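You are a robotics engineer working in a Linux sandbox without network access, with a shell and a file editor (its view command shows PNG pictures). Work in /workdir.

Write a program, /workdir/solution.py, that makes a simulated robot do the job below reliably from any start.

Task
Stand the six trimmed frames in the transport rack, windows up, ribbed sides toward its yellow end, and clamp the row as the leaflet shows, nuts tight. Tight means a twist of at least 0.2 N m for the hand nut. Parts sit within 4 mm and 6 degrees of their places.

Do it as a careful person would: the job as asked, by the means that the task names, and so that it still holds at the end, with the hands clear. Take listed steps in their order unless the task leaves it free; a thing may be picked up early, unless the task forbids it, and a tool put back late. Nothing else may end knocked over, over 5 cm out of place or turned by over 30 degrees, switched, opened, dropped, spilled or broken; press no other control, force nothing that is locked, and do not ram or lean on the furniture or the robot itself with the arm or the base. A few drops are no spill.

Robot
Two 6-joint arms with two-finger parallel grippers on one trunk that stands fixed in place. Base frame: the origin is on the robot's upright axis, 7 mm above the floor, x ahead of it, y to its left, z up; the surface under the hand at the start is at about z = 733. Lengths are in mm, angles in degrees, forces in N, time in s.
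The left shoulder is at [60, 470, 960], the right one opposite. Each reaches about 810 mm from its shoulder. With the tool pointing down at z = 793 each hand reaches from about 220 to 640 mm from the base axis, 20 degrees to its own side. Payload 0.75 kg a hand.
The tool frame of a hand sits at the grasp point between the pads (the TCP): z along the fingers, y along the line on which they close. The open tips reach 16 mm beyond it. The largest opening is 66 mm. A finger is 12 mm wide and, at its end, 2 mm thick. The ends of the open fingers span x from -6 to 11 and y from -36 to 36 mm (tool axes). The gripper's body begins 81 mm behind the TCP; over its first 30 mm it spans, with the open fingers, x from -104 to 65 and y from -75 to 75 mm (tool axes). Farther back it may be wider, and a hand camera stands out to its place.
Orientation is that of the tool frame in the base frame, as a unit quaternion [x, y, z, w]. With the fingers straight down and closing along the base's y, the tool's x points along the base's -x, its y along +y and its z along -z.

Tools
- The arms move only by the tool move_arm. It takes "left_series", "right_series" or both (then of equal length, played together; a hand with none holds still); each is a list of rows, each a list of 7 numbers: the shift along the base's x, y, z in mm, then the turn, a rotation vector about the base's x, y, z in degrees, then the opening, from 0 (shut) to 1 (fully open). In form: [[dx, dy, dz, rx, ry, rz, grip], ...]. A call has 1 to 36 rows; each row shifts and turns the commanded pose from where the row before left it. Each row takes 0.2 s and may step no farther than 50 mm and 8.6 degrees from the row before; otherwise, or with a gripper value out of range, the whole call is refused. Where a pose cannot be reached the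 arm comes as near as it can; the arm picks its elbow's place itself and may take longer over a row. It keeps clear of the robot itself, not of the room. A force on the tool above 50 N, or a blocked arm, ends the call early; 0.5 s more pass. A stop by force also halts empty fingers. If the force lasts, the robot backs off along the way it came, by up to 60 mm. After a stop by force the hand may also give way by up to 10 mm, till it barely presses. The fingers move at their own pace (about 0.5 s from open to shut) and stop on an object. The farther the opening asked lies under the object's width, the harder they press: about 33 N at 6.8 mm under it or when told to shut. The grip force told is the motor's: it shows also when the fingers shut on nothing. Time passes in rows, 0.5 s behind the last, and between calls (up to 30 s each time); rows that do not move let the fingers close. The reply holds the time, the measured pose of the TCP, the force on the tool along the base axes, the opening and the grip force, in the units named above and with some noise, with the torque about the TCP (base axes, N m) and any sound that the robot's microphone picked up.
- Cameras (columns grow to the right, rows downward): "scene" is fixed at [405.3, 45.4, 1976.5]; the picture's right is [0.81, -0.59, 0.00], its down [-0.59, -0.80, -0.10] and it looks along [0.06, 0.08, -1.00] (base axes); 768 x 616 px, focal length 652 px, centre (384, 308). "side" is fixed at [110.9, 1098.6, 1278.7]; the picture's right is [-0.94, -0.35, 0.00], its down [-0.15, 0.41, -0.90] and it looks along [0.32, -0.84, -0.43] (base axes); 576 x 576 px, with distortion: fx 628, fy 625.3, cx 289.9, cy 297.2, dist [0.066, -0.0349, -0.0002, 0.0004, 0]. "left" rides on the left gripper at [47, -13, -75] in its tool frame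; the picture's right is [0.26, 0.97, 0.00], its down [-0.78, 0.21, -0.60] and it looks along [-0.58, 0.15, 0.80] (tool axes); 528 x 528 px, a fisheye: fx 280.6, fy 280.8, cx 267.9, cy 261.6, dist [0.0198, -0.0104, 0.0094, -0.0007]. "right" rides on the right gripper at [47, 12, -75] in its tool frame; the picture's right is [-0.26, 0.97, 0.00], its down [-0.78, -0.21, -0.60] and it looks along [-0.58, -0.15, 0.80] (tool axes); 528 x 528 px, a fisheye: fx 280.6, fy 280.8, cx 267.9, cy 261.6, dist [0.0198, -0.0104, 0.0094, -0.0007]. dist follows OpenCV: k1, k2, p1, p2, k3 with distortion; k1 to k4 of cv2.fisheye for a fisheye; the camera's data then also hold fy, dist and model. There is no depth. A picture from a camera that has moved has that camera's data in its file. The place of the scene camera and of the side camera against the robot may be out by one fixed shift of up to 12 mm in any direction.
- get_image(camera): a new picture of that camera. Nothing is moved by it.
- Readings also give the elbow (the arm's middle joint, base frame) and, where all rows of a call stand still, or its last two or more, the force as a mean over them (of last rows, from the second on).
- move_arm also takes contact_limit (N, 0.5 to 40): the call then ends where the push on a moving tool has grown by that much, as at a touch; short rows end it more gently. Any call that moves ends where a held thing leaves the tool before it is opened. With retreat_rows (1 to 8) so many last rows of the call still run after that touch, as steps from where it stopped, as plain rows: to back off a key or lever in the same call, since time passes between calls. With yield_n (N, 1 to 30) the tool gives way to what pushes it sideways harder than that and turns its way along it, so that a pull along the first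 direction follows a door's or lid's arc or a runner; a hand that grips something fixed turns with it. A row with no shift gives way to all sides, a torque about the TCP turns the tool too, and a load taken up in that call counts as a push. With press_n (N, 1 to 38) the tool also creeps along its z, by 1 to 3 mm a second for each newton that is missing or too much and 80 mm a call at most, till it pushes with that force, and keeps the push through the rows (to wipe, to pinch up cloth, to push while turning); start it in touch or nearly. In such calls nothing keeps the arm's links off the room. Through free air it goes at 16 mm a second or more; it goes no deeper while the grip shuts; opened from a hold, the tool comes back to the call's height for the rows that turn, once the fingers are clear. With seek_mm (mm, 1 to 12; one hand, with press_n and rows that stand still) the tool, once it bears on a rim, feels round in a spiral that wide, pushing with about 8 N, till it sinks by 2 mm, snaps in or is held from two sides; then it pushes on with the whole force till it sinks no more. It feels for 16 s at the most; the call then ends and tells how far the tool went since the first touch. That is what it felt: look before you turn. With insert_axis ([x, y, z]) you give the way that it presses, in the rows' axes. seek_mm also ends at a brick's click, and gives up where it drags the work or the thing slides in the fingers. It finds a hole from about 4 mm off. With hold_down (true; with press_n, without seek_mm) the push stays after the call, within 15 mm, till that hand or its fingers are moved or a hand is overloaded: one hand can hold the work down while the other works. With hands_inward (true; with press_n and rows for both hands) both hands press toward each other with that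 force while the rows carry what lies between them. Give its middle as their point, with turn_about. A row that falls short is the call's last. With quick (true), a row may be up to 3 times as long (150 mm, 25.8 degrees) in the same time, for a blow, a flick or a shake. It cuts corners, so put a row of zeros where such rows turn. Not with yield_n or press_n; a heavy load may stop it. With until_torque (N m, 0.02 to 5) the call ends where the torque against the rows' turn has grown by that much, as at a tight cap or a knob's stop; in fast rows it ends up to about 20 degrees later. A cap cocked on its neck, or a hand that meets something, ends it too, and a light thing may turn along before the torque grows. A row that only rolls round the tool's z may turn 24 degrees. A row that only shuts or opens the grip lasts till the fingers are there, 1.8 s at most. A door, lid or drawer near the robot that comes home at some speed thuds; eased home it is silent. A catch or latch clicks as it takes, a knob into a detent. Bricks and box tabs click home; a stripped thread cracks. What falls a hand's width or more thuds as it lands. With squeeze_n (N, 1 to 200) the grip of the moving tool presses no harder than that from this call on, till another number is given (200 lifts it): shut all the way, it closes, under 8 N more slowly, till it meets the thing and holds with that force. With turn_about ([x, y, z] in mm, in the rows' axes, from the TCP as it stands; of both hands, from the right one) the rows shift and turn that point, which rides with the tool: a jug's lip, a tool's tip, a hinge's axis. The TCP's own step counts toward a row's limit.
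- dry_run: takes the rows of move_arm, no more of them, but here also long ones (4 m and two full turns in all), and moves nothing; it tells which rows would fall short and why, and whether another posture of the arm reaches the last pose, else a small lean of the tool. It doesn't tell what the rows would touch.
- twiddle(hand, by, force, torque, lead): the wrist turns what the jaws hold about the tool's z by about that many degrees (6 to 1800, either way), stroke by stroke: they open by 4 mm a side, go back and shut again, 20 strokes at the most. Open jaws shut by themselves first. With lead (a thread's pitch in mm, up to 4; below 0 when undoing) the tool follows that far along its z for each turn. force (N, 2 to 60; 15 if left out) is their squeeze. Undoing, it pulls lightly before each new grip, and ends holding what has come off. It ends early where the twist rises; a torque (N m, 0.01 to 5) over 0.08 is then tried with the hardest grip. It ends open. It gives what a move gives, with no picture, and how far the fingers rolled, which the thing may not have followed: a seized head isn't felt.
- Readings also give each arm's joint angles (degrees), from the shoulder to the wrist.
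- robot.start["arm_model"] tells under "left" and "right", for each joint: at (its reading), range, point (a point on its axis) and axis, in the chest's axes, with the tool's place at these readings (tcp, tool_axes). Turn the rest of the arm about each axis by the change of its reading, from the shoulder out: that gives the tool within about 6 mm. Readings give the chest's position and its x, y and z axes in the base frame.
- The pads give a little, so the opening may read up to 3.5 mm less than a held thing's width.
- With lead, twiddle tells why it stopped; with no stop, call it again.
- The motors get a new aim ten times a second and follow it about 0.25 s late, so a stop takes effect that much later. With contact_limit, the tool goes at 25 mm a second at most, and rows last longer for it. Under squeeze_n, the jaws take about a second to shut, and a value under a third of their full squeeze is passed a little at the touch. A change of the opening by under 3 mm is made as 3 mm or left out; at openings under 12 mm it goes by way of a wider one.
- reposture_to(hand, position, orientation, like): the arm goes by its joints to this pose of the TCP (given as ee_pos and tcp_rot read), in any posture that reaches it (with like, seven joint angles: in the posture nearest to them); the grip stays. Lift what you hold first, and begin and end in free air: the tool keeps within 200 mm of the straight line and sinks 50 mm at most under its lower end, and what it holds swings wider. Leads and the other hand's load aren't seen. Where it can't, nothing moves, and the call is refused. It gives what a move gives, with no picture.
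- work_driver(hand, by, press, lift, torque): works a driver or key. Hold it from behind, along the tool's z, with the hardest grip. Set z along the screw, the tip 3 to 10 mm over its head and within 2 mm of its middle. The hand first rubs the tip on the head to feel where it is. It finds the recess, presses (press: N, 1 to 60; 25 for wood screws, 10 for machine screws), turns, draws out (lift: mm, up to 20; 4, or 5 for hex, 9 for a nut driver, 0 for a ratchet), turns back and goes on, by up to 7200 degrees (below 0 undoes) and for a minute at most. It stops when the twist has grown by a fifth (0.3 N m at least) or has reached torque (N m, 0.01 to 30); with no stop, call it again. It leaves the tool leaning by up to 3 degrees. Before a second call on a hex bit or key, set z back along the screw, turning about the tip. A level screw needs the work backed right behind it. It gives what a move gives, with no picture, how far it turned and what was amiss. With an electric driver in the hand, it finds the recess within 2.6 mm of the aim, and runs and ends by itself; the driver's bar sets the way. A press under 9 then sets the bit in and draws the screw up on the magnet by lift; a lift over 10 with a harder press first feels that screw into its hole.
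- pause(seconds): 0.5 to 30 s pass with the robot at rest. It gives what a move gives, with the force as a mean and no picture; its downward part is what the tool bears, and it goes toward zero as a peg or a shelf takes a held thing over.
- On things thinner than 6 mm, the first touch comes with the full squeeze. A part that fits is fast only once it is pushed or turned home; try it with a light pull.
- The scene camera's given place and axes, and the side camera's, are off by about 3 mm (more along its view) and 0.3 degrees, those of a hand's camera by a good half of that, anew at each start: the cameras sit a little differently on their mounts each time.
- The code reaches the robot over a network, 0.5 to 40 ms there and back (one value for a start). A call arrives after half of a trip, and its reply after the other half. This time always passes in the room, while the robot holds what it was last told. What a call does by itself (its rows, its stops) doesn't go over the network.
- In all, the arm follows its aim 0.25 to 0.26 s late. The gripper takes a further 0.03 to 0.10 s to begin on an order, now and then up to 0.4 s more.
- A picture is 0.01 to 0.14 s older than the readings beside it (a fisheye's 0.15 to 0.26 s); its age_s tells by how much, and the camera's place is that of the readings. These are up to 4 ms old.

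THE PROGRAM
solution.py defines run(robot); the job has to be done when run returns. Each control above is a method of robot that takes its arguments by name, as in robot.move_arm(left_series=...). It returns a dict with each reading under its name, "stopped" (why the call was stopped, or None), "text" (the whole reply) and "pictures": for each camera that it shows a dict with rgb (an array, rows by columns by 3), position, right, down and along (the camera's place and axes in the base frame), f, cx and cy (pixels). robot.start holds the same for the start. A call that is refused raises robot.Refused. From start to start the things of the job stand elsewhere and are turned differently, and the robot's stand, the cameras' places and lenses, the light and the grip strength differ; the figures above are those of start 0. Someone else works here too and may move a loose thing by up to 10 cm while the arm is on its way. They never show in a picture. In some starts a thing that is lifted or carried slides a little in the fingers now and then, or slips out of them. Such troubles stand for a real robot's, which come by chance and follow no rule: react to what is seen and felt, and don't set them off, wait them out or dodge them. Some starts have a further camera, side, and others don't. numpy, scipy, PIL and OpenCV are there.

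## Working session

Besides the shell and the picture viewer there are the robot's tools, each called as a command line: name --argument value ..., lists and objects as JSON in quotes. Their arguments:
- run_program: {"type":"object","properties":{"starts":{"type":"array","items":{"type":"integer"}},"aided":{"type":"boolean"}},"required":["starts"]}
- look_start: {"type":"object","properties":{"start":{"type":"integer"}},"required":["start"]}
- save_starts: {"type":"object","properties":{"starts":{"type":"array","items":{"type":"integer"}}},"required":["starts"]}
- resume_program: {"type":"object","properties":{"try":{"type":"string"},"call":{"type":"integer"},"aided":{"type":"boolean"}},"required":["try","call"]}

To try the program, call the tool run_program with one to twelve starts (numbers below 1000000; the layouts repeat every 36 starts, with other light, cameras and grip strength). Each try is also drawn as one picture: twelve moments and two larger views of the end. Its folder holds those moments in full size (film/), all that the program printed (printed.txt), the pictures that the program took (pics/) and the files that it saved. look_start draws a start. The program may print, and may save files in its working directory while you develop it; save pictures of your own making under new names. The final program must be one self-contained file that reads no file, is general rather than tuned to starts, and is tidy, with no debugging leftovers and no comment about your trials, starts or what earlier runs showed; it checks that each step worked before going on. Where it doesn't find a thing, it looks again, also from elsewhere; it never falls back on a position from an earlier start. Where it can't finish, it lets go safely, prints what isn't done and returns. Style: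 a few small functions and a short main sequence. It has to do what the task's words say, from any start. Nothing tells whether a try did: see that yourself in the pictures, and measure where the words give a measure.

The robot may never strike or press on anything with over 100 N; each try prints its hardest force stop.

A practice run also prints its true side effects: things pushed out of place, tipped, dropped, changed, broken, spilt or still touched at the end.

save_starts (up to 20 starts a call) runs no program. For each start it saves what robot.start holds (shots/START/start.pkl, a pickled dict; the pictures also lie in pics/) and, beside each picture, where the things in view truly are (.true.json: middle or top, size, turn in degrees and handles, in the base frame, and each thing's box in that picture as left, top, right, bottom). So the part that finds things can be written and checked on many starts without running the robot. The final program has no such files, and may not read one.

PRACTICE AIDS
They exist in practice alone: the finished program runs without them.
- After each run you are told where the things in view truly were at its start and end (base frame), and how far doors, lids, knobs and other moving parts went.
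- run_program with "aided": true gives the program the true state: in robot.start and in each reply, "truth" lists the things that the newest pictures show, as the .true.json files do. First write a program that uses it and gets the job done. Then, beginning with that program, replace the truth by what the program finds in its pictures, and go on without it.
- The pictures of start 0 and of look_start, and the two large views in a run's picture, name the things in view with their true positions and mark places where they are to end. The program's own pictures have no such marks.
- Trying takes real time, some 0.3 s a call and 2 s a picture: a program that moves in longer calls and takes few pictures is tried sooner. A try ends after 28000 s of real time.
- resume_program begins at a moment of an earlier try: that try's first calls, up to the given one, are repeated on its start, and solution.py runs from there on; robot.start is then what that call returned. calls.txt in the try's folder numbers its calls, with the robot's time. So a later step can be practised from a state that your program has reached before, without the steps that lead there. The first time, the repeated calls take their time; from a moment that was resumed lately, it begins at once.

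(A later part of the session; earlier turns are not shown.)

```bash
cd /workdir && cat src/5_find.py src/6_paths.py
```

```text
# ---------------------------------------------------------------- finding the things

AWAY = np.array([-45., -20, 100, 0, 90, 0])
LOOKOUTS = [((330, 560), (330, 480), -60), ((470, 620), (470, 560), 0), ((490, 540), (490, 500), 40),
            ((470, 460), (470, 440), 80), ((490, 380), (490, 380), 120), ((470, 300), (470, 320), 60),
            ((320, 380), (330, 340), -40), ((330, 200), (460, 0), -100), ((400, 130), (460, 20), 0),
            ((520, 210), (540, 60), 120)]


def lookout(arm, eye, target, roll):
    """A posture in which the camera looks down on the table from above all things."""
    table, side = place_of(arm.world.table), np.array([1, -arm.side, 1])
    postures = aimed(arm, table + side * (*eye, 400) + RNG.normal(size=(400, 3)) * 8, table + side * (*target, 0))
    postures = sorted(postures[in_reach(postures)], key=lambda q: abs(q[5] - roll))
    high = (q for q in postures if all(np.vstack(arm.blocks(on_way, 66)[:-1])[:, 2].min() > table[2] + 290
                                       for on_way in np.linspace(arm.q, q, 10)[1:]))
    return next(high, arm.q)


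def survey(world):
    """Pictures of the whole table: by the scene camera, then by both hands as they sweep over it."""
    follow({arm: [np.r_[arm.q[0], AWAY[1:]], AWAY] for arm in world.arms}, 50)
    shots = [Shot(world)]
    for views in zip(LOOKOUTS, LOOKOUTS[::-1]):
        follow({arm: [lookout(arm, *view)] for arm, view in zip(world.arms, views)}, 60)
        for arm in world.arms:
            arm.learn()
            shots.append(Shot(world, arm))
    return shots


def paints_in(shot):
    """The paint of each pixel; WALL where the view is not clear."""
    def looks(rgb):
        return np.concatenate([6 * unit(rgb + 8), np.log(norm(rgb, axis=-1, keepdims=True) + 20)], -1)

    table = table_colour(shot)
    samples = np.vstack([table / 2, table, COLOURS[BLACK:STEEL]])
    return cKDTree(looks(samples)).query(looks(shot.rgb))[1].clip(TABLE) * shot.clear


def table_colour(shot):
    rgb = np.vstack([shot.rgb[::4, ::4].reshape(-1, 3), shot.world.colours[TABLE]])
    return np.median(rgb[(rgb[:, 0] < .7 * rgb[:, 1]) & (rgb[:, 1] > 45)], axis=0)


class Evidence:
    """For each cell of the space over the table, how well the pictures agree on each paint."""
    LOW, CELL, COUNT = np.array([130, -720, 7]), np.array([5, 5, 14]), np.array([175, 295, 13])

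    def __init__(self, shots):
        self.shots, self.world, self.table = shots, shots[0].world, shots[0].world.table
        self.cells = self.LOW + self.CELL * grid(*map(np.arange, self.COUNT))
        votes = np.zeros((len(self.cells), len(COLOURS)), np.float32)
        for shot in shots:
            paints = paints_in(shot)
            column, row = np.int32(shot.pixels(apply(self.table, self.cells)) + .5).clip(0, np.flip(paints.shape) - 1).T
            votes[np.arange(len(votes)), paints[row, column]] += 1
        share = votes / (votes[:, TABLE:].sum(1, keepdims=True) + .05 * len(shots))
        share[:, [BLACK, WHITE, GREY]] += share[:, [GREY, GREY, WHITE]] * [.3, .7, .7]
        self.value = share - np.minimum(4 * share[:, [TABLE]], 1) * (share + .3)
        bare = cv2.erode(np.uint8(share[:, TABLE].reshape(self.COUNT)[..., 0] > .5), None)
        patches = cv2.findContours(bare, cv2.RETR_EXTERNAL, cv2.CHAIN_APPROX_SIMPLE)[0]
        rim = np.vstack([patch[:, 0, ::-1] for patch in patches if cv2.contourArea(patch) > 1000])
        self.rim = self.LOW[:2] + self.CELL[:2] * rim

    def vacant(self, ruled_out):
        """For each cell: is it over the work top, and neither over a known thing nor over a place that is ruled out?"""
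        plan, top = np.zeros(self.COUNT[:2], np.uint8), np.vstack([self.rim, self.rim + (150, 0)])
        known = [apply(thing.pose, thing.shape.corners) for thing in self.world.things if thing.kind != "board"]
        for area in [top] + known + ruled_out:
            corners = np.int32((area[:, :2] - self.LOW[:2]) / self.CELL[:2] + .5)
            cv2.fillConvexPoly(plan, cv2.convexHull(corners[:, ::-1].copy()), int(area is top))
        return np.repeat(plan.ravel(), self.COUNT[2])[:, None]

    def index(self, points):
        steps = np.int32((points - self.LOW) / self.CELL + .5)
        return np.ravel_multi_index(np.moveaxis(steps, -1, 0), self.COUNT, mode="clip")

    def search(self, shape, rest, ruled_out):
        """Score and pose of the best place for a shape that rests this way: its paint inside it, not around it."""
        value, (pairs, paints) = np.where(self.vacant(ruled_out), self.value, -.3), self.probes(shape, rest)
        likely = (self.cells[:, 2] <= pairs[0, :, 2].max() + 1) * value[:, paints[0]].clip(0) ** 3 + 1e-9
        poses = pose(RNG.choice(self.cells, 15000, p=likely / likely.sum()) * (1, 1, 0))
        anchors = RNG.choice(pairs[0, paints == paints[0]], len(poses))
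        poses = (poses @ turn(Z, RNG.uniform(0, 360, len(poses))) @ pose(anchors * (-1, -1, 0)))[:, None]
        for used, kept in zip((18, 36, 60, 90, 120, 240, 360, 360, 360), (200, 80, 40, 20, 8, 4, 2, 1, 1)):
            inside, outside = (value[self.index(apply(poses, side[:used])), paints[:used]] for side in pairs)
            scores = (inside - outside / 2).mean(2)
            best = poses[np.arange(len(poses)), scores.argmax(1)][np.argsort(-scores.max(1))[:kept]]
            spread = (np.arange(30) > 0) * 120 / used ** .5
            x, y, angle = RNG.normal(size=(3, kept, 30)) * RNG.random((3, kept, 30)) * spread
            angle = angle * 80 / np.ptp(shape.corners) + 180 * (np.arange(30) > 26)
            poses = best[:, None] @ pose(np.stack([x, y, 0 * x], -1), angle[..., None] * Z)
        return scores.max(), self.table @ best[0] @ rest

    def probes(self, shape, rest):
        """Pairs of points just inside and just outside the shape, as many across each of its axes, and their paints."""
        corners = apply(rest, shape.corners)
        points = RNG.uniform(corners.min(0), corners.max(0), (20000, 3))
        points[:, 2] = self.cells[self.index(points), 2]
        inside, axes = apply(inv(rest), points), RNG.integers(3, size=len(points))
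        outside = inside + np.eye(3)[axes] * RNG.choice([-12, 12], (len(points), 1))
        across = (shape.distance(inside) < 0) & (shape.distance(outside) > 1) & (apply(rest, outside)[:, 2] > 0)
        paints = shape.paint[(abs(inside[:, None] - shape.mid) - shape.half).max(2).argmin(1)]
        paints = np.where(paints == YELLOW, YELLOW, shape.paint[0])
        groups = [np.flatnonzero(across & (paints == paint) & (axes == axis))
                  for paint in np.unique(paints)[::-1] for axis in range(3)]
        some = np.transpose([np.resize(group, 360) for group in groups if len(group)]).ravel()
        return apply(rest, np.array([inside[some], outside[some]])), paints[some]


def resting(kind, tip=0, height=0):
    """The pose of a thing that is tipped about its x and rests over the table's origin."""
    return pose((height - apply(turn(X, tip), SHAPES[kind].corners)[:, 2].min()) * Z) @ turn(X, tip)


STOCK = {"rack": (1, [(0,)]), "leaflet": (1, [(60,)]), "pad": (2, [(0,)]), "bar": (1, [(0,)]),
         "frame": (6, [(90,), (0,)]), "board": (1, [(0,)]), "tube": (2, [(0, 10), (90,)]), "nut": (2, [(0,)])}
ON_TABLE, TURNED_ROUND = np.array([2, 2, 0, 0, 0, 1]), pose(-14 * Z, 180 * Y)


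def nearest(shots, M):
    return sorted(shots, key=lambda shot: shot.distance(M))


def leeway(M):
    """How a loose thing may differ from a pose: in all ways unless it lies level."""
    return ON_TABLE + (abs(M[2, :3]).max() < 1 - 1e-9)


def lookalikes(thing):
    """A standing frame has much the same outline when it faces the other way."""
    return [thing.pose] + [thing.pose @ TURNED_ROUND] * int(thing.kind == "frame" and thing.pose[2, 1] > .9)


def try_out(shots, kind, M):
    """Fit a thing to the edges near a pose; returns a score, the share of edges that fit, and the pose."""
    world = shots[0].world
    before, world.cov = (world.state.copy(), world.cov), world.cov / 1000
    thing = Thing(world, kind, M, 4 * leeway(M))
    near = nearest(shots, M)[:10]
    hunt(near, [thing])
    fitting = fitting_edges(near, [thing])
    M = world.things.pop().pose
    world.state, world.cov = before
    return (fitting - .4).sum(), fitting.sum() / (len(fitting) + 30), M


def pick_out(evidence, kind, guesses=()):
    """Add the most convincing thing of this kind to the world, if there is one."""
    shape, tried = SHAPES[kind], [try_out(evidence.shots, kind, M) for M in guesses]
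    while len(tried) < 5 and max(tried, key=first, default=(0, 0))[1] < .6 - .05 * len(tried):
        ruled_out = [apply(M, shape.corners) for _, share, M in tried[len(guesses):] if share < .2]
        score, M = max((evidence.search(shape, resting(kind, *way), ruled_out) for way in STOCK[kind][1]), key=first)
        tried.append(try_out(evidence.shots, kind, M) if score > .16 else (-np.inf, 0, M))
    _, share, M = max(tried, key=first)
    if share > .3:
        Thing(evidence.world, kind, M, 4 * leeway(M))


def refit(world, shots):
    for thing in world.things:
        if not thing.seat:
            thing.doubt(6, 2)
    for shot in nearest(shots, world.rack.pose):
        absorb([shot])


def complete(evidence, kinds, seats=()):
    for kind in kinds:
        for _ in range(STOCK[kind][0] - len(evidence.world.all(kind))):
            pick_out(evidence, kind, [evidence.world.rack.pose @ seat.local for seat in seats if seat.kind == kind])


def find_things(world, shots, kinds, seats=()):
    """Confirm each loose thing where it was or find it anew, and add missing ones, which may be in these seats."""
    evidence = Evidence(shots)
    world.area = Delaunay(evidence.rim)
    for _ in range(2):
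        for thing in [thing for thing in world.things[1:] if not thing.seat]:
            world.things.remove(thing)
            pick_out(evidence, thing.kind, lookalikes(thing))
        complete(evidence, kinds, seats)


def get_bearings(world, shots):
    """Calibrate the arms from scratch, first by what the scene camera shows, then by the brighter things."""
    world.things, world.state, world.cov = [], 0 * world.state, world.first_cov.copy()
    world.colours[TABLE] = table_colour(shots[0])
    complete(Evidence(shots[:1]), ["rack", "leaflet", "bar", "pad", "board", "nut"])
    if not world.all("rack"):
        raise Trouble("the rack is not to be seen")
    spot(shots[:1], world.rack, [(10, 3)] * 3)
    for arm in world.arms:
        own = [shot for shot in nearest(shots, world.rack.pose) if shot.arm is arm]
        hunt(own, world.things)
        for shot in own:
            absorb([shot])
    find_things(world, shots, [kind for kind in STOCK if kind != "frame"])
    world.cov, world.rack_home = world.first_cov.copy(), place_of(world.rack.pose)


# ---------------------------------------------------------------- free space, paths and views

SPARE, BACK_OFF, DOUBTS = 6, pose(-45 * Z), [(1, 1), (4, 4), (10, 10)]


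class Space:
    """The room that an arm has, as it is believed now; the other arm may be thought of in another posture."""

    def __init__(self, arm, without=None, other=None):
        self.arm, self.solids = arm, arm.world.solids(without or arm.held)
        corners = np.array([apply(M, shape.corners) for shape, M in self.solids])
        self.low, self.high = corners.min(1) - 45, corners.max(1) + 45
        self.other = cKDTree(np.vstack(arm.other.blocks(arm.other.q if other is None else other, 40)))
        carrying = arm.held and not without
        self.load = apply(inv(arm.tool) @ arm.held.pose, arm.held.shape.points) if carrying else np.zeros((0, 3))

    def distances(self, points, table=True):
        """How far each point is from all things, 45 mm at most."""
        least = np.full(len(points), 45.)
        about = ((points.max(0, initial=-1e9) > self.low) & (points.min(0, initial=1e9) < self.high)).all(1)
        about[0] &= table
        for (shape, M), low, high in itertools.compress(zip(self.solids, self.low, self.high), about):
            near = ((points > low) & (points < high)).all(1)
            if near.any():
                least[near] = np.minimum(least[near], shape.distance((points[near] - place_of(M)) @ M[:3, :3]))
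        return least

    def clearance(self, q, opening=None):
        """The least distance of the arm and its load from anything; all but the fingertips get a margin."""
        blocks = self.arm.blocks(q, opening or self.arm.opening)
        tips = np.vstack(blocks[:4] + [apply(self.arm.fk(q), self.load)])
        points = np.vstack([tips] + blocks[4:])
        to_things = self.distances(points) - 4.5 * (np.arange(len(points)) >= len(tips))
        return min(to_things.min(), self.other.query(points[::3], distance_upper_bound=60)[0].min() - 20)

    def admits(self, q):
        return in_reach(q, slack=4) and self.clearance(q) > -5

    def room(self, tool, width, slack=0):
        """The clearance of the open hand as it goes to a grasp and back."""
        least = np.inf
        for q in self.arm.ik(line(tool @ BACK_OFF @ pose(-22 * Z), tool, 3))[::-1]:
            if least > 0:
                least = min(least, self.clearance(q, width + SPARE) - .5 + slack)
        return least


def route(arm, goal):
    """Joint angles to pass through on a free way to the goal, found by growing a tree from each end."""
    space, ends = Space(arm), np.array([arm.q, goal])
    tight, places = np.array([space.clearance(q) - 1 for q in ends]), place_of(arm.fk(ends))

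    def free(a, b, need=0):
        """Whether a leg gives things a wide berth; near the ends it may be narrower, the more so in need."""
        share, length = 0, abs(b - a) @ [11, 11, 8, 5, 6, 3] + 1e-6
        while share < 1:
            q = a + share * (b - a)
            away, clearance = (norm(places - place_of(arm.fk(q)), axis=1) - need / 4).clip(0), space.clearance(q)
            if clearance < min(30, *(np.minimum(tight, 3000 / (100 + need)) + .15 * away)):
                return False
            share += max(8, clearance) / length
        return True

    def shortened(path):
        last = next(k for k in range(len(path) - 1, 0, -1) if k == 1 or free(path[0], path[k]))
        return [path[last]] + (shortened(path[last:]) if last < len(path) - 1 else [])

    if not space.admits(goal):
        raise Trouble(f"the {arm.name} arm has no room at its goal")
    if free(*ends):
        return [goal]
    trees = [[ends[0]]], [[goal]]
    for attempt in range(1500):
        mine, theirs = trees[attempt % 2], trees[1 - attempt % 2]
        branch = mine[int(len(mine) * RNG.random() ** .6)]
        M, size = arm.fk(branch[-1]), RNG.uniform(15, 130)
        way = Z * RNG.uniform(0, 2) + (unit(arm.shoulder - place_of(M)) + RNG.normal(size=3)) * RNG.random() ** 2
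        q = arm.ik(pose(size * unit(way)) @ M) + RNG.normal(size=6) * size / 8 * (RNG.random() < attempt / 600)
        if in_reach(q, slack=2) and free(q, branch[-1], attempt):
            mine.append(branch + [q])
            partner = min(theirs, key=lambda path: norm(path[-1] - q) * RNG.random() / len(path))
            if free(partner[-1], q, attempt):
                path = mine[-1] + partner[::-1]
                return shortened(path[::-1] if attempt % 2 else path)
    raise Trouble(f"the {arm.name} arm finds no free way")


def travel(arm, goal):
    """Go to a posture on a free way, easing in and out of each leg."""
    if abs(goal - arm.q).max() > 1:
        for q in route(arm, goal):
            pace = 40 if arm.held else 90
            phase = np.linspace(0, np.pi, 3 + int(1.6 * norm((q - arm.q) * LEVERS) / pace))[1:, None]
            follow({arm: arm.q + (q - arm.q) * (1 - np.cos(phase)) / 2}, pace)
        arm.learn()


def aimed(arm, eyes, point):
    """Postures, rolled at random, in which the camera sees the point past the fingers from these places."""
    x, y, z = unit(point - eyes).T
    sight = pose(eyes) @ turn(Z, np.degrees(np.arctan2(y, x))) @ turn(Y, np.degrees(np.arccos(z)))
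    return arm.ik(sight @ turn(Z, RNG.uniform(0, 360, len(eyes))) @ turn(X, -22) @ inv(arm.mount))


def knowledge(view, thing):
    """The information that a view gives about the thing's pose."""
    outline = Outline(view, thing, thing.world.solids())
    slopes = outline.slopes(thing.world.state)[:, thing.error] * thing.freedom
    return slopes.T @ slopes * outline.trust


def viewpoints(arm, point, eyes):
    """Some free postures that look at the point, near ones first, and not from the side of these eyes."""
    sights = unit(RNG.normal(size=(3000, 3)) + .4 * Z)
    distance = RNG.uniform(150, 480, len(sights))
    postures, space = aimed(arm, point + sights * distance[:, None], point), Space(arm)
    effort = distance + norm(postures - arm.q, axis=1) / 3 - 70 * RNG.gumbel(size=len(sights))
    effort += sum(4000 * (sights @ unit(eye - point) - .7).clip(0) for eye in eyes)
    usable = in_reach(postures) & (sights[:, 2] > .1)
    free = (q for q in postures[usable][np.argsort(effort[usable])] if space.clearance(q, 66) > 32)
    return list(itertools.islice(free, 16)) or [arm.q]


def best_view(thing, point, taken):
    """The free arm and the posture whose picture, with those taken, would leave least doubt about the thing."""
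    world, known = thing.world, sum((knowledge(shot, thing) for shot in taken), np.eye(6))
    slopes = apply(thing.frame(world.state + np.eye(len(world.state))[thing.error]) - thing.pose, thing.shape.corners)
    slopes = slopes.reshape(6, -1) * thing.freedom[:, None]

    def cost(arm, q):
        doubt = np.trace(slopes.T @ inv(known + knowledge(world.last_shot[arm].imagined(q), thing)) @ slopes)
        return np.log(doubt) + norm(q - arm.q) / 800

    views = [(cost(arm, q), arm, q) for arm in world.arms if not arm.held
             for q in viewpoints(arm, point, [place_of(shot.pose) for shot in taken])]
    return min(views, key=first)[1:]


def pictures_of(thing, point=None):
    """Two pictures of a thing by free hands, and one by the hand that holds it."""
    world, shots = thing.world, []
    for _ in range(2):
        arm, q = best_view(thing, apply(thing.pose, thing.shape.corners).mean(0) if point is None else point, shots)
        travel(arm, q)
        arm.grip(66)
        shots.append(Shot(world, arm))
    return shots + [Shot(world, arm) for arm in world.arms if arm.held]


def confirm(*things, point=None):
    """Find the things in close pictures of the last one, from new places if need be."""
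    for _ in range(3):
        shots = pictures_of(things[-1], point)
        if all(spot(shots, thing, DOUBTS) > .5 for thing in things):
            return
    raise Trouble(f"a {things[-1].kind} is not where it should be")


def glance(arm, thing):
    """Whether the thing is where it should be, as seen by this hand from where it is."""
    return spot([Shot(arm.world, arm)], thing, [(.3, .3)], GOOD_FIT) > GOOD_FIT


def check_load(arm):
    if not glance(arm, arm.held):
        confirm(arm.held)
```

```bash
cd /workdir && cat src/7_grasps.py src/9_main.py src/hook.py src/exp3.py
```

```text
# ---------------------------------------------------------------- grasps and stopovers

def grasps(point, closing, approach, width, tilts, cost=0, leans=(0,)):
    """Tool poses in a thing's frame, tilted about the closing line, with their widths and costs."""
    base = pose(point, spin_of(np.transpose([np.cross(closing, approach), closing, approach])))
    return [(base @ turn(X, lean) @ turn(Y, tilt) @ pose(-9 * Z, roll * Z), width,
             cost + (tilt / 70) ** 2 + abs(lean) / 12)
            for tilt, lean, roll in itertools.product(tilts, leans, (0, 180))]


def fitting(kind, *families):
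    """Those grasps in which the open hand is clear of the thing itself."""
    body, distance = np.vstack(PALM + [apply(mount, CAMERA) for mount in MOUNTS.values()]), SHAPES[kind].distance
    good = [(M, width, cost) for M, width, cost in itertools.chain(*families) if distance(apply(M, body)).min() > 6
            and distance(apply(M, np.vstack(fingers(width + SPARE) + fingers(width + 2 * SPARE)))).min() > 1.5]
    return [np.array(column) for column in zip(*good)]


SWEEP = range(-60, 61, 10)
GRASPS = {
    "frame": fitting("frame", *[grasps((x, y, -10), Z, -Y, 16, SWEEP, abs(x) / 40 + (y - 62) / 10)
                                for x in (-35, 0, 25) for y in (57, 67)],
                     *[grasps((x, 68, -s * 3 - 10), Y, s * Z, 14.5, SWEEP, 1 + abs(x) / 60)
                       for x in (-35, 0, 25) for s in (-1, 1)],
                     *[grasps((x, 30, s * -6 - 6), X, s * Z, 13, SWEEP, 3) for x in (-81.5, 81.5) for s in (-1, 1)],
                     grasps((0, 68, -5), Y, -Z, 19, range(-40, 41, 20), 3, (-20, -12, 12, 20)),
                     grasps((0, -74, 16), Y, -Z, 4, range(-30, 31, 15), 4, (-12, -6, 0, 6, 12))),
    "pad": fitting("pad", grasps((0, 0, 33), X, -Z, 18, SWEEP),
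                   grasps((0, 80, 37), X, -unit(Y + Z), 18, range(-30, 31, 5)),
                   *[grasps((0, y, 37), X, -Z, 18, range(-12, 13, 4)) for y in (34, 40, 46, 52)]),
    "tube": fitting("tube", *[grasps(z * Z, Y, -Z, 20, range(0, 91, 10), (68 - z) / 100) for z in (68, 40, 0)]),
    "bar": fitting("bar", *[grasps((x, 0, 3), Y, -Z, 30, range(-45, 46, 5), x / 12) for x in (0, 9, 18)],
                   *[grasps((x, 0, 3 + lean / 3.5), Y, -Z, 30 + lean / 6, range(-20, 21, 10), 2, (-lean, lean))
                     for x in (0, 12) for lean in (7, 14, 20)]),
    "nut": fitting("nut", grasps(2.5 * Z, Y, -Z, 30, range(0, 71, 5))),
}
ROUND = turn(Z, np.arange(0, 360, 15))
SYMMETRIES = {"frame": pose()[None], "pad": pose(spin=180 * np.array([0 * X, X, Y, Z])), "bar": turn(Z, [0, 180]),
              "tube": np.vstack([ROUND, ROUND @ turn(X, 180)]), "nut": ROUND}


def strain(q, slack=0):
    """The cost of a set of postures that the arm has to glide between: a stretched arm is less exact."""
    cost = 15 / (q[..., 2] - 18).clip(1) + (q[..., 1] / 66) ** 16 + (q[..., 3] / 200) ** 2 + (q[..., 5] / 190) ** 6
    return np.where(in_reach(q, slack) & (abs(q - q[0]).max(-1) < 100), cost, np.inf).max(0)


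Hold = collections.namedtuple("Hold", "cost arm grasp width slack slant", defaults=[0, None])


def holds_at(thing, M, *also, only=None):
    """For each arm and kind of grasp, or only for a hold that it has, the best hold on the thing at M that also
    reaches the further poses."""
    tools, widths, costs = (only.grasp[None], [only.width], [0]) if only else GRASPS[thing.kind]
    ways, holds, slack = SYMMETRIES[thing.kind] @ tools[:, None], {}, only.slack if only else 0
    needed = np.array([M @ ways @ BACK_OFF] + [place @ ways for place in (M, *also)])
    for arm in [only.arm] if only else thing.world.arms:
        space, whims = Space(arm, thing, AWAY), RNG.random(len(tools)) * thing.world.setbacks / 3
        for k, strains in enumerate(strain(arm.ik(needed), slack)):
            for way in np.argsort(strains)[:np.isfinite(strains).sum()]:
                room = space.room(M @ ways[k, way], widths[k], slack)
                if room > 0:
                    hold = Hold(strains[way] + costs[k] / 2 + 4 / (room + 1) + whims[k], arm, ways[k, way], widths[k])
                    holds[arm, k] = min(holds.get((arm, k), hold), hold, key=first)
                if room > 3:
                    break
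    return holds


def raised(M, height):
    return pose(height * Z) @ M


def in_shadow(world, M, start):
    """Whether a place is abreast of the rack, and so far beyond its middle or farther."""
    x, y, _ = np.moveaxis(place_of(inv(world.rack.pose) @ M), -1, 0)
    return (abs(x) < 240) & (y * np.sign(world.rack.pose[0, 1]) > start)


def over_table(thing, poses, margin):
    """Those poses that keep the thing so far inside the table's edges."""
    corners = thing.shape.corners + margin * np.sign(thing.shape.corners)
    return poses[(thing.world.area.find_simplex(apply(poses, corners)[..., :2]) >= 0).all(1)]


def stopovers(thing, count):
    """Poses in which the thing rests on free table."""
    poses = pose(RNG.uniform((200, -600, 0), (720, 650, 0), (count, 3)), np.outer(RNG.uniform(0, 360, count), Z))
    ways = RNG.choice([resting(thing.kind, tip * (thing.kind == "frame")) for tip in (0, 90)], count)
    poses, space = over_table(thing, thing.world.table @ poses @ ways, 8), Space(thing.world.arms[0], thing)
    for point in thing.shape.surface(45):
        poses = poses[space.distances(apply(poses, point[None])[:, 0], table=False) > 22]
    return poses


def meeting_places(thing, count):
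    """Poses in the air between the arms, well over the table."""
    poses = pose(RNG.uniform((300, -150, 200), (580, 150, 380), (count, 3)), RNG.normal(size=(count, 3)) * 10)
    ways = turn(Z, RNG.uniform(0, 360, count)) @ turn(X, RNG.uniform(0, 180 if thing.kind == "frame" else 360, count))
    return over_table(thing, thing.world.table @ poses @ ways, 30)


def draw_holds(thing, holds, poses):
    """Draw holds for these poses, cheap ones more often; of those that may work: which pose, cost, hold, tool pose."""
    arm, costs = holds[0].arm, np.array([hold.cost for hold in holds])
    which = np.repeat(np.arange(len(poses)), 1 + 6000 // (len(poses) + 10))
    drawn = RNG.choice(len(holds), len(which), p=np.exp(-costs) / np.exp(-costs).sum())
    ways_round = RNG.choice(SYMMETRIES[thing.kind], len(which))
    tools = poses[which] @ ways_round @ np.array([hold.grasp for hold in holds])[drawn]
    cost = costs[drawn] + strain(arm.ik(np.array([tools, tools @ BACK_OFF, raised(tools, 45)])))
    some, space, room = np.flatnonzero(np.isfinite(cost)), Space(arm, thing), np.full(len(cost), 45.)
    for point in RNG.choice(np.vstack(PALM + fingers(40)[4:]), 60):
        room[some] = np.minimum(room[some], space.distances(apply(tools[some], point[None])[:, 0]))
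        some = some[room[some] > 6]
    return which[some], cost[some] + 10 / room[some], [holds[k] for k in drawn[some]], tools[some]


Exchange = collections.namedtuple("Exchange", "cost old new pose in_air")


def exchanges_by(thing, takes, leaves, in_air):
    """Changes from one of these holds to one of those, in the air or by way of the table, the cheapest first."""
    poses = meeting_places(thing, 15000) if in_air else stopovers(thing, 15000)
    which, cost, olds, old_tools = draw_holds(thing, takes, poses)
    cost += 0 if in_air else 1.5 + in_shadow(thing.world, poses[which], -160)
    pairs, more, news, new_tools = draw_holds(thing, leaves, poses[which])
    apart = norm(place_of((old_tools[pairs] - new_tools) @ pose(-40 * Z)), axis=1)
    cost = cost[pairs] + more + in_air * (110 / (apart + 1)) ** 3
    for k in np.argsort(cost)[np.unique(np.int32(np.geomspace(1, len(cost) + 1.5, 300)))[:-1] - 1]:
        (old, old_tool), (new, new_tool) = ends = (olds[pairs[k]], old_tools[pairs[k]]), (news[k], new_tools[k])
        rooms = (Space(hold.arm, thing, other.arm.ik(its_tool) if in_air else AWAY).room(tool, hold.width, hold.slack)
                 for (hold, tool), (other, its_tool) in (ends, ends[::-1]))
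        if all(room > 10 * in_air for room in rooms):
            M = old_tool @ inv(old.grasp)
            if not in_air or Space(old.arm, thing).distances(apply(M, thing.shape.points)).min() > 25:
                yield Exchange(cost[k], old, new._replace(grasp=inv(M) @ new_tool), M, in_air)


def exchanges(thing, takes, leaves, count=1, ways=(False, True)):
    """So many exchanges of each sort, the cheapest first."""
    found = []
    for giver, taker, in_air in itertools.product(thing.world.arms, thing.world.arms, ways):
        old, new = [hold for hold in takes if hold.arm is giver], [hold for hold in leaves if hold.arm is taker]
        if old and new and not (in_air and (giver is taker or thing.kind in ("bar", "nut"))):
            found += itertools.islice(exchanges_by(thing, old, new, in_air), count)
    return sorted(found, key=first)


def any_holds(thing):
    return [Hold(cost / 4, arm, grasp, width)
            for arm in thing.world.arms for grasp, width, cost in zip(*GRASPS[thing.kind])]


def next_exchanges(thing, hold, leaves):
    """The beginnings of the shortest chains of up to three exchanges that lead from a hold to one of those."""
    for _ in range(3):
        swaps = exchanges(thing, [hold], leaves) or exchanges(thing, [hold], leaves)
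        if swaps:
            return swaps
        leaves = [swap.old._replace(cost=swap.cost) for swap in exchanges(thing, any_holds(thing), leaves, 30)]
    return []


# ---------------------------------------------------------------- the job

def look_around(world):
    shots = survey(world)
    if any(thing.seat for thing in world.things):
        spot(nearest(shots, world.rack.pose)[:3], world.rack, [(2, 1), (10, 4), (30, 10), (60, 20)])
    else:
        get_bearings(world, shots)
    refit(world, shots)
    find_things(world, shots, STOCK, empty_seats(world)[:1])
    refit(world, shots)
    for kind, (count, _) in STOCK.items():
        if len(world.all(kind)) < count:
            raise Trouble(f"a {kind} is not to be seen")


def unload(arm):
    """Put down what the hand still holds, unless it is well into a seat."""
    thing = arm.held
    if thing and not thing.seat and arm.gripping:
        spot(pictures_of(thing), thing, DOUBTS)
        if not any(is_in(thing, seat, max(4, seat.depth - 5)) for seat in SEATS if seat.kind == thing.kind):
            glide(arm, raised(arm.tool, 15 * (Space(arm).clearance(arm.q) < 5)))
            put_aside(arm)


def withdraw(arm):
    """Empty the hand and fold the arm away."""
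    for _ in range(3):
        with contextlib.suppress(Trouble):
            unload(arm)
    with contextlib.suppress(Trouble):
        if arm.held and not arm.held.seat:
            expect_fallen(arm)
        arm.held = None
        arm.grip(max(arm.jaws, arm.width + SPARE))
        if Space(arm).clearance(arm.q) < 10:
            glide(arm, arm.tool @ BACK_OFF)
    with contextlib.suppress(Trouble):
        travel(arm, AWAY)


def empty_seats(world):
    return [seat for seat in SEATS if all(thing.seat is not seat for thing in world.things)]


def assemble(world):
    for seat in empty_seats(world):
        if seat.kind == "frame":
            clear_behind_rack(world)
        if seat.kind in ("bar", "nut"):
            draw_rack_near(world, seat, 45 if seat.kind == "bar" else 35)
        fill(world, seat)
    for nut in (world.all("nut") * 2)[:3]:
        tighten(nut)
    return_rack(world)


def run(robot):
    world = World(robot)
    for arm in world.arms:
        arm.resync()
    for _ in range(10):
        try:
            look_around(world)
            assemble(world)
            print("The row is clamped.")
            return
        except (Trouble, robot.Refused) as trouble:
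            print("Trouble:", trouble)
            world.setbacks += 1
        finally:
            for arm in sorted(world.arms, key=lambda arm: bool(arm.held)):
                withdraw(arm)
    print("Not done:", *[f"a {seat.kind} is not in place," for seat in empty_seats(world)], "the nuts are not tight.")
import zlib, pickle, time, os, traceback
np.set_printoptions(suppress=True,precision=2,linewidth=200)
NAMES={'transport rack':('rack',(0,0,-95)),'trimmed frame':('frame',(7,0,0)),'foam pad':('pad',(0,0,0)),'spacer tube':('tube',(0,0,0)),'hold-down bar':('bar',(0,0,0)),'hand nut':('nut',(0,0,0)),'peg board':('board',(0,0,-20)),'leaflet':('leaflet',(0,-23.7,0.7))}
class Dev: n=0; calls=0; truth=[]; all={}; t0=time.time(); time=0; rt=0; reply=None; f=None; save=True; tries=0; files={}
def log(*a):
    if Dev.f is None: Dev.f=open('log.txt','w')
    print('[%d %.0fs %.0f/%.0f]'%(Dev.calls,Dev.time,Dev.rt,time.time()-Dev.t0),*a,file=Dev.f,flush=True)
def true_pose(t):
    k,o=NAMES[t['name']]; M=pose(t['centre'])@turn(Z,t.get('yaw',0))@turn(X,t.get('tilt',0))@pose(o)
    return k,(M@turn(X,60) if k=='leaflet' else M)
class Proxy:
    def __init__(s,r): s.r=r; s.start=r.start; s.Refused=r.Refused; s.see(r.start)
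    def see(s,r):
        if r.get('truth') and r.get('pictures'):
            Dev.truth=[t for t in r['truth'] if t['name'] in NAMES and abs(t['centre'][1])<750]
            for t in Dev.truth: Dev.all[t['name'],tuple(t['centre'])]=t
    def __getattr__(s,n):
        f=getattr(s.r,n)
        def g(**k):
            t=time.time(); r=f(**k); Dev.rt+=time.time()-t; Dev.calls+=1; Dev.time=r.get('time',Dev.time); s.see(r)
            if n!='get_image': Dev.reply=r
            extra={k:v for k,v in r.items() if not k.startswith(('left','right','chest')) and k not in('time','text','pictures','truth') and v}
            if set(extra)-{'stops so far'}: log('REPLY',{k:v for k,v in extra.items() if not k.startswith('stopped in')})
            return r
        return g
def rack_truth():
    R=[t for t in Dev.truth if 'rack' in t['name']]
    if R: Dev.rack=R[-1]
    return getattr(Dev,'rack',None)
def terr(thing):
    if not rack_truth(): return None
    R=true_pose(Dev.rack)[1]; D=R@inv(thing.world.rack.pose) if thing.kind!='rack' else pose(); E=D@thing.pose
    c=[(norm(place_of(M-E)),i,M,t) for i,t in enumerate(Dev.truth) for k,M in [true_pose(t)] if k==thing.kind]
    if not c or min(c)[0]>60: return None
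    _,_,M,t=min(c); M=min(M@SYMMETRIES.get(thing.kind,pose()[None]),key=lambda M:gap(M,E)[1]); s=spin_of(E@inv(M))
    if thing.kind in('tube','nut'): s=s-M[:3,2]*(s@M[:3,2])
    return np.r_[(place_of(E@inv(pose(NAMES[t['name']][1])))-t['centre'])@R[:3,:3],s@R[:3,:3]].round(1)
def picture(shot):
    im=cv2.resize((255*(shot.rgb[:,:,::-1]/255)**.7).astype(np.uint8),None,fx=2,fy=2,interpolation=cv2.INTER_CUBIC)
    for o in outlines_of([shot],shot.world.things):
        for p,ok in zip(o.pixels(shot.world.state),o.fitting()):
            x,y=np.round((p+.5)*2-1).astype(int); im[y-1:y+2,x-1:x+2]=(0,255,255) if ok else (255,0,255) if o.thing.kind=='nut' else (0,0,255)
    m=cv2.resize(shot.clear,None,fx=2,fy=2); im[cv2.morphologyEx(m,cv2.MORPH_GRADIENT,np.ones((2,2)))>0]=(255,128,0)
    return im[:1056,:1056] if shot.arm else cv2.resize(im,(1316,1056))
def draw(shots,name): cv2.imwrite(name+'.jpg',np.hstack([picture(s) for s in shots]),[1,88])
_absorb=absorb; _spot=spot
def absorb(shots,focus=()):
    _absorb(shots,focus); Dev.tries+=1
def spot(shots,thing,doubts,*least):
    Dev.n+=1; name='v%04d_%d'%(Dev.calls,Dev.n%10); w=thing.world; b=thing.pose; Dev.tries=0; rack_truth()
    who=[f.name for f in traceback.extract_stack()[:-1] if f.name in('examine','approach','take','insert','sits','carry','turn_nut','withdraw','look_around')][-1:]
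    if Dev.save and Dev.truth:
        r=w.robot; w.robot=None; pickle.dump(dump((w,shots,thing,doubts,Dev.truth,Dev.rack,who)),open(name+'.rec','wb')); w.robot=r
    fit=_spot(shots,thing,doubts,*least)
    if Dev.save and fit<.6 and not Dev.truth: draw(shots,name)
    log('  ',name,*who,''.join(s.arm.name[0] if s.arm else 's' for s in shots),thing.kind,'%.2f'%fit+'+'*(Dev.tries-1),'moved %.1f %.1f'%gap(b,thing.pose),'err',terr(thing))
    return fit
def checkpoint(world,tag=''):
    r=world.robot; world.robot=None; pickle.dump(dump(world),open('ck%d.pkl'%Dev.calls,'wb')); world.robot=r; log('CHECKPOINT',tag)
import io
class Pk(pickle.Pickler):
    def persistent_id(s,o):
        if isinstance(o,Shape): return 'SHAPES[%r]'%[k for k,v in SHAPES.items() if v is o][0]
        if isinstance(o,np.ndarray) and o.size>200000:
            f=os.path.abspath('im%08x.png'%zlib.crc32(o))
            if not os.path.exists(f): cv2.imwrite(f,np.uint8(o.round()))
            return 'cv2.imread(%r,-1).astype(%r)'%(f,str(o.dtype))
        if isinstance(o,Seat): return 'SEATS[%d]'%[k for k,v in enumerate(SEATS) if v is o][0]
        return o.__name__ if isinstance(o,type) and globals().get(o.__name__) is o and o.__module__==__name__ else None
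class Un(pickle.Unpickler):
    def persistent_load(s,n): return eval(n)
def dump(o): b=io.BytesIO(); Pk(b).dump(o); return b.getvalue()
def undump(f):
    o=Un(io.BytesIO(pickle.load(open(f,'rb')))).load()
    if getattr(o,'things',()): o.__dict__.setdefault('rack_home',getattr(o.rack,'found_at',o.rack.pivot))
    return o
import resource
def hd(h,M=None):
    T=h.grasp if M is None else M@h.grasp
    return '%s at%s z%s y%s c%.1f'%(h.arm.name,place_of(h.grasp@pose(9*Z)).round(),T[:3,2].round(1),T[:3,1].round(1),h.cost)
def wrap(name,before=None,after=None):
    f=globals()[name]
    def g(*a,**k):
        if before: before(*a,**k)
        r=f(*a,**k)
        if after: after(r,*a,**k)
        return r
    globals()[name]=g
def rel(thing):
    R=[t for t in Dev.all.values() if 'rack' in t['name']]
    c=[(norm(place_of(M-thing.pose)),i,M,t) for i,t in enumerate(Dev.truth) for k,M in [true_pose(t)] if k==thing.kind]
    R=[t for t in Dev.truth if 'rack' in t['name']] or R
    if R and c: return place_of(inv(true_pose(R[-1])[1])@min(c)[2]).round(1),min(c)[3].get('tilt',0),round(min(c)[3].get('yaw',0)-R[-1]['yaw'],1)
wrap('fill',lambda w,s:checkpoint(w,(s.kind,s.local[0,3].item())),lambda r,w,s:log('FILLED',s.kind,'cpu %d'%time.process_time(),'mem',resource.getrusage(0).ru_maxrss//1000))
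wrap('tighten',lambda n:checkpoint(n.world,'tighten'),lambda r,n:log('TIGHT'))
wrap('take',lambda t,h:log('TAKE',t.kind,place_of(t.pose).round(),hd(h,t.pose),h.arm.ik(t.pose@h.grasp).round()),lambda r,t,h:log('  taken open',h.arm.opening,'off',place_of(inv(h.grasp)@h.arm.grasp).round(1),spin_of(inv(h.grasp)@h.arm.grasp).round(1)))
wrap('next_exchanges',None,lambda rs,*a,**k:log('EXCHANGE',*[('air' if r.in_air else 'table',round(float(r.cost),1),place_of(r.pose).round().tolist(),hd(r.old,r.pose),hd(r.new,r.pose)) for r in rs[:1]]))
wrap('insert',lambda a,d,l:log('INSERT',a.name,a.ik(a.world.rack.pose@l@a.grasp).round()))
wrap('poke',None,lambda r,a,M,d:log('  poke %.1f'%r,(place_of(a.held.pose-M)@a.world.rack.pose[:3,:3])[:2].round(1)))
wrap('sits',None,lambda r,t,s,*a:log('  sits',r,place_of(inv(t.world.rack.pose)@t.pose).round(1),'true',*(rel(t) or ())))
wrap('turn_nut',None,lambda r,a,n,s,*k:log('  stroke',len(s),len(r)<(len(s)-1)//2,'z %.1f'%(inv(n.world.rack.pose)@n.pose)[2,3],*(rel(n) or ()),'T',*['%d'%(100*x) for x in r]))
wrap('withdraw',lambda a:log('WITHDRAW',a.name,a.held and a.held.kind))
def found(r,w):
    Dev.truth=list(Dev.all.values()); log('FOUND',*['%s%s'%(t.kind[:2],'?' if terr(t) is None else '%d/%d'%(norm(terr(t)[:3]),norm(terr(t)[3:])*(t.kind in('frame','rack')))) for t in w.things])
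wrap('look_around',None,found)
wrap('survey',lambda w:(Dev.all.clear(),checkpoint(w,'survey')))
wrap('thread_takes',None,lambda r,a:log('  thread',r,'rise %.1f'%(a.tool-Dev.before)[2,3]))
wrap('glide',lambda a,*k:setattr(Dev,'before',a.tool))
wrap('rub',lambda a,M:log('  rub'))
wrap('try_out',None,lambda r,s,k,M:len(s)<4 and k=='frame' and log('   try %.0f %.2f'%r[:2]))
wrap('slide_rack',lambda w,y:log('SLIDE',y,rack_truth() and Dev.rack['centre']),lambda r,w,y:log('SLID',rack_truth() and (Dev.rack['centre'],Dev.rack['yaw'])))
wrap('rake',lambda t:log('RAKE'))
def late(*a,**k):
    if Dev.time>4800: raise RuntimeError('late')
wrap('play',late)
def limit(w):
    Dev.looks=getattr(Dev,'looks',0)+1
    if Dev.looks>int(open('/workdir/dev/looks.txt').read()): raise RuntimeError('too many troubles')
wrap('look_around',limit)
def _ti(s,*a): Exception.__init__(s,*a); log('TROUBLE',*a,'@',*[f.name for f in traceback.extract_stack()[:-1] if f.name in globals() and f.name!='run'][-5:])
Trouble.__init__=_ti
def bearings_true(w,shots):
    w.colours[TABLE]=table_colour(shots[0]); th=sorted([true_pose(t) for t in Dev.all.values()],key=lambda p:p[0]!='rack'); R=th[0][1]
    w.state[w.height]=R[2,3]-740; w.rack_home=place_of(R)
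    for k,M in th:
        if any(t.kind==k and gap(t.pose,M)[0]<10 for t in w.things): continue
        t=Thing(w,k,M,ON_TABLE)
        for s in SEATS:
            if s.kind==k and is_in(t,s): t.put(M,w.rack,IN_RACK); t.seat=s
    spot(shots[:1],w.rack,[(1,1)])
    for arm in w.arms:
        own=[s for s in nearest(shots,R) if s.arm is arm]; hunt(own,w.things)
        for s in own: absorb([s])
_run=run; _World=World
def run(robot):
  global look_around
  try:
    cv2.setNumThreads(1); robot=Proxy(robot)
    if robot.start['time']>0 and open('/workdir/dev/resume.txt').read().strip()=='truth': globals()['get_bearings']=bearings_true
    elif robot.start['time']>0:
        f=open('/workdir/dev/resume.txt').read().strip(); w=undump(f); w.robot=robot; Dev.calls=int(f.split('ck')[-1][:-4])
        _World.__new__=staticmethod(lambda c,*a:w if a else object.__new__(c)); _World.__init__=lambda s,r:None
        for a in w.arms: a.note(robot.start)
        if w.things and not os.path.exists('/workdir/dev/resume_look'):
            la=look_around
            def look_around(w): globals()['look_around']=la
    _run(robot)
  except RuntimeError: pass
  except Exception: log(traceback.format_exc()); print(traceback.format_exc()[-500:])
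  log('END cpu %d'%time.process_time())
```

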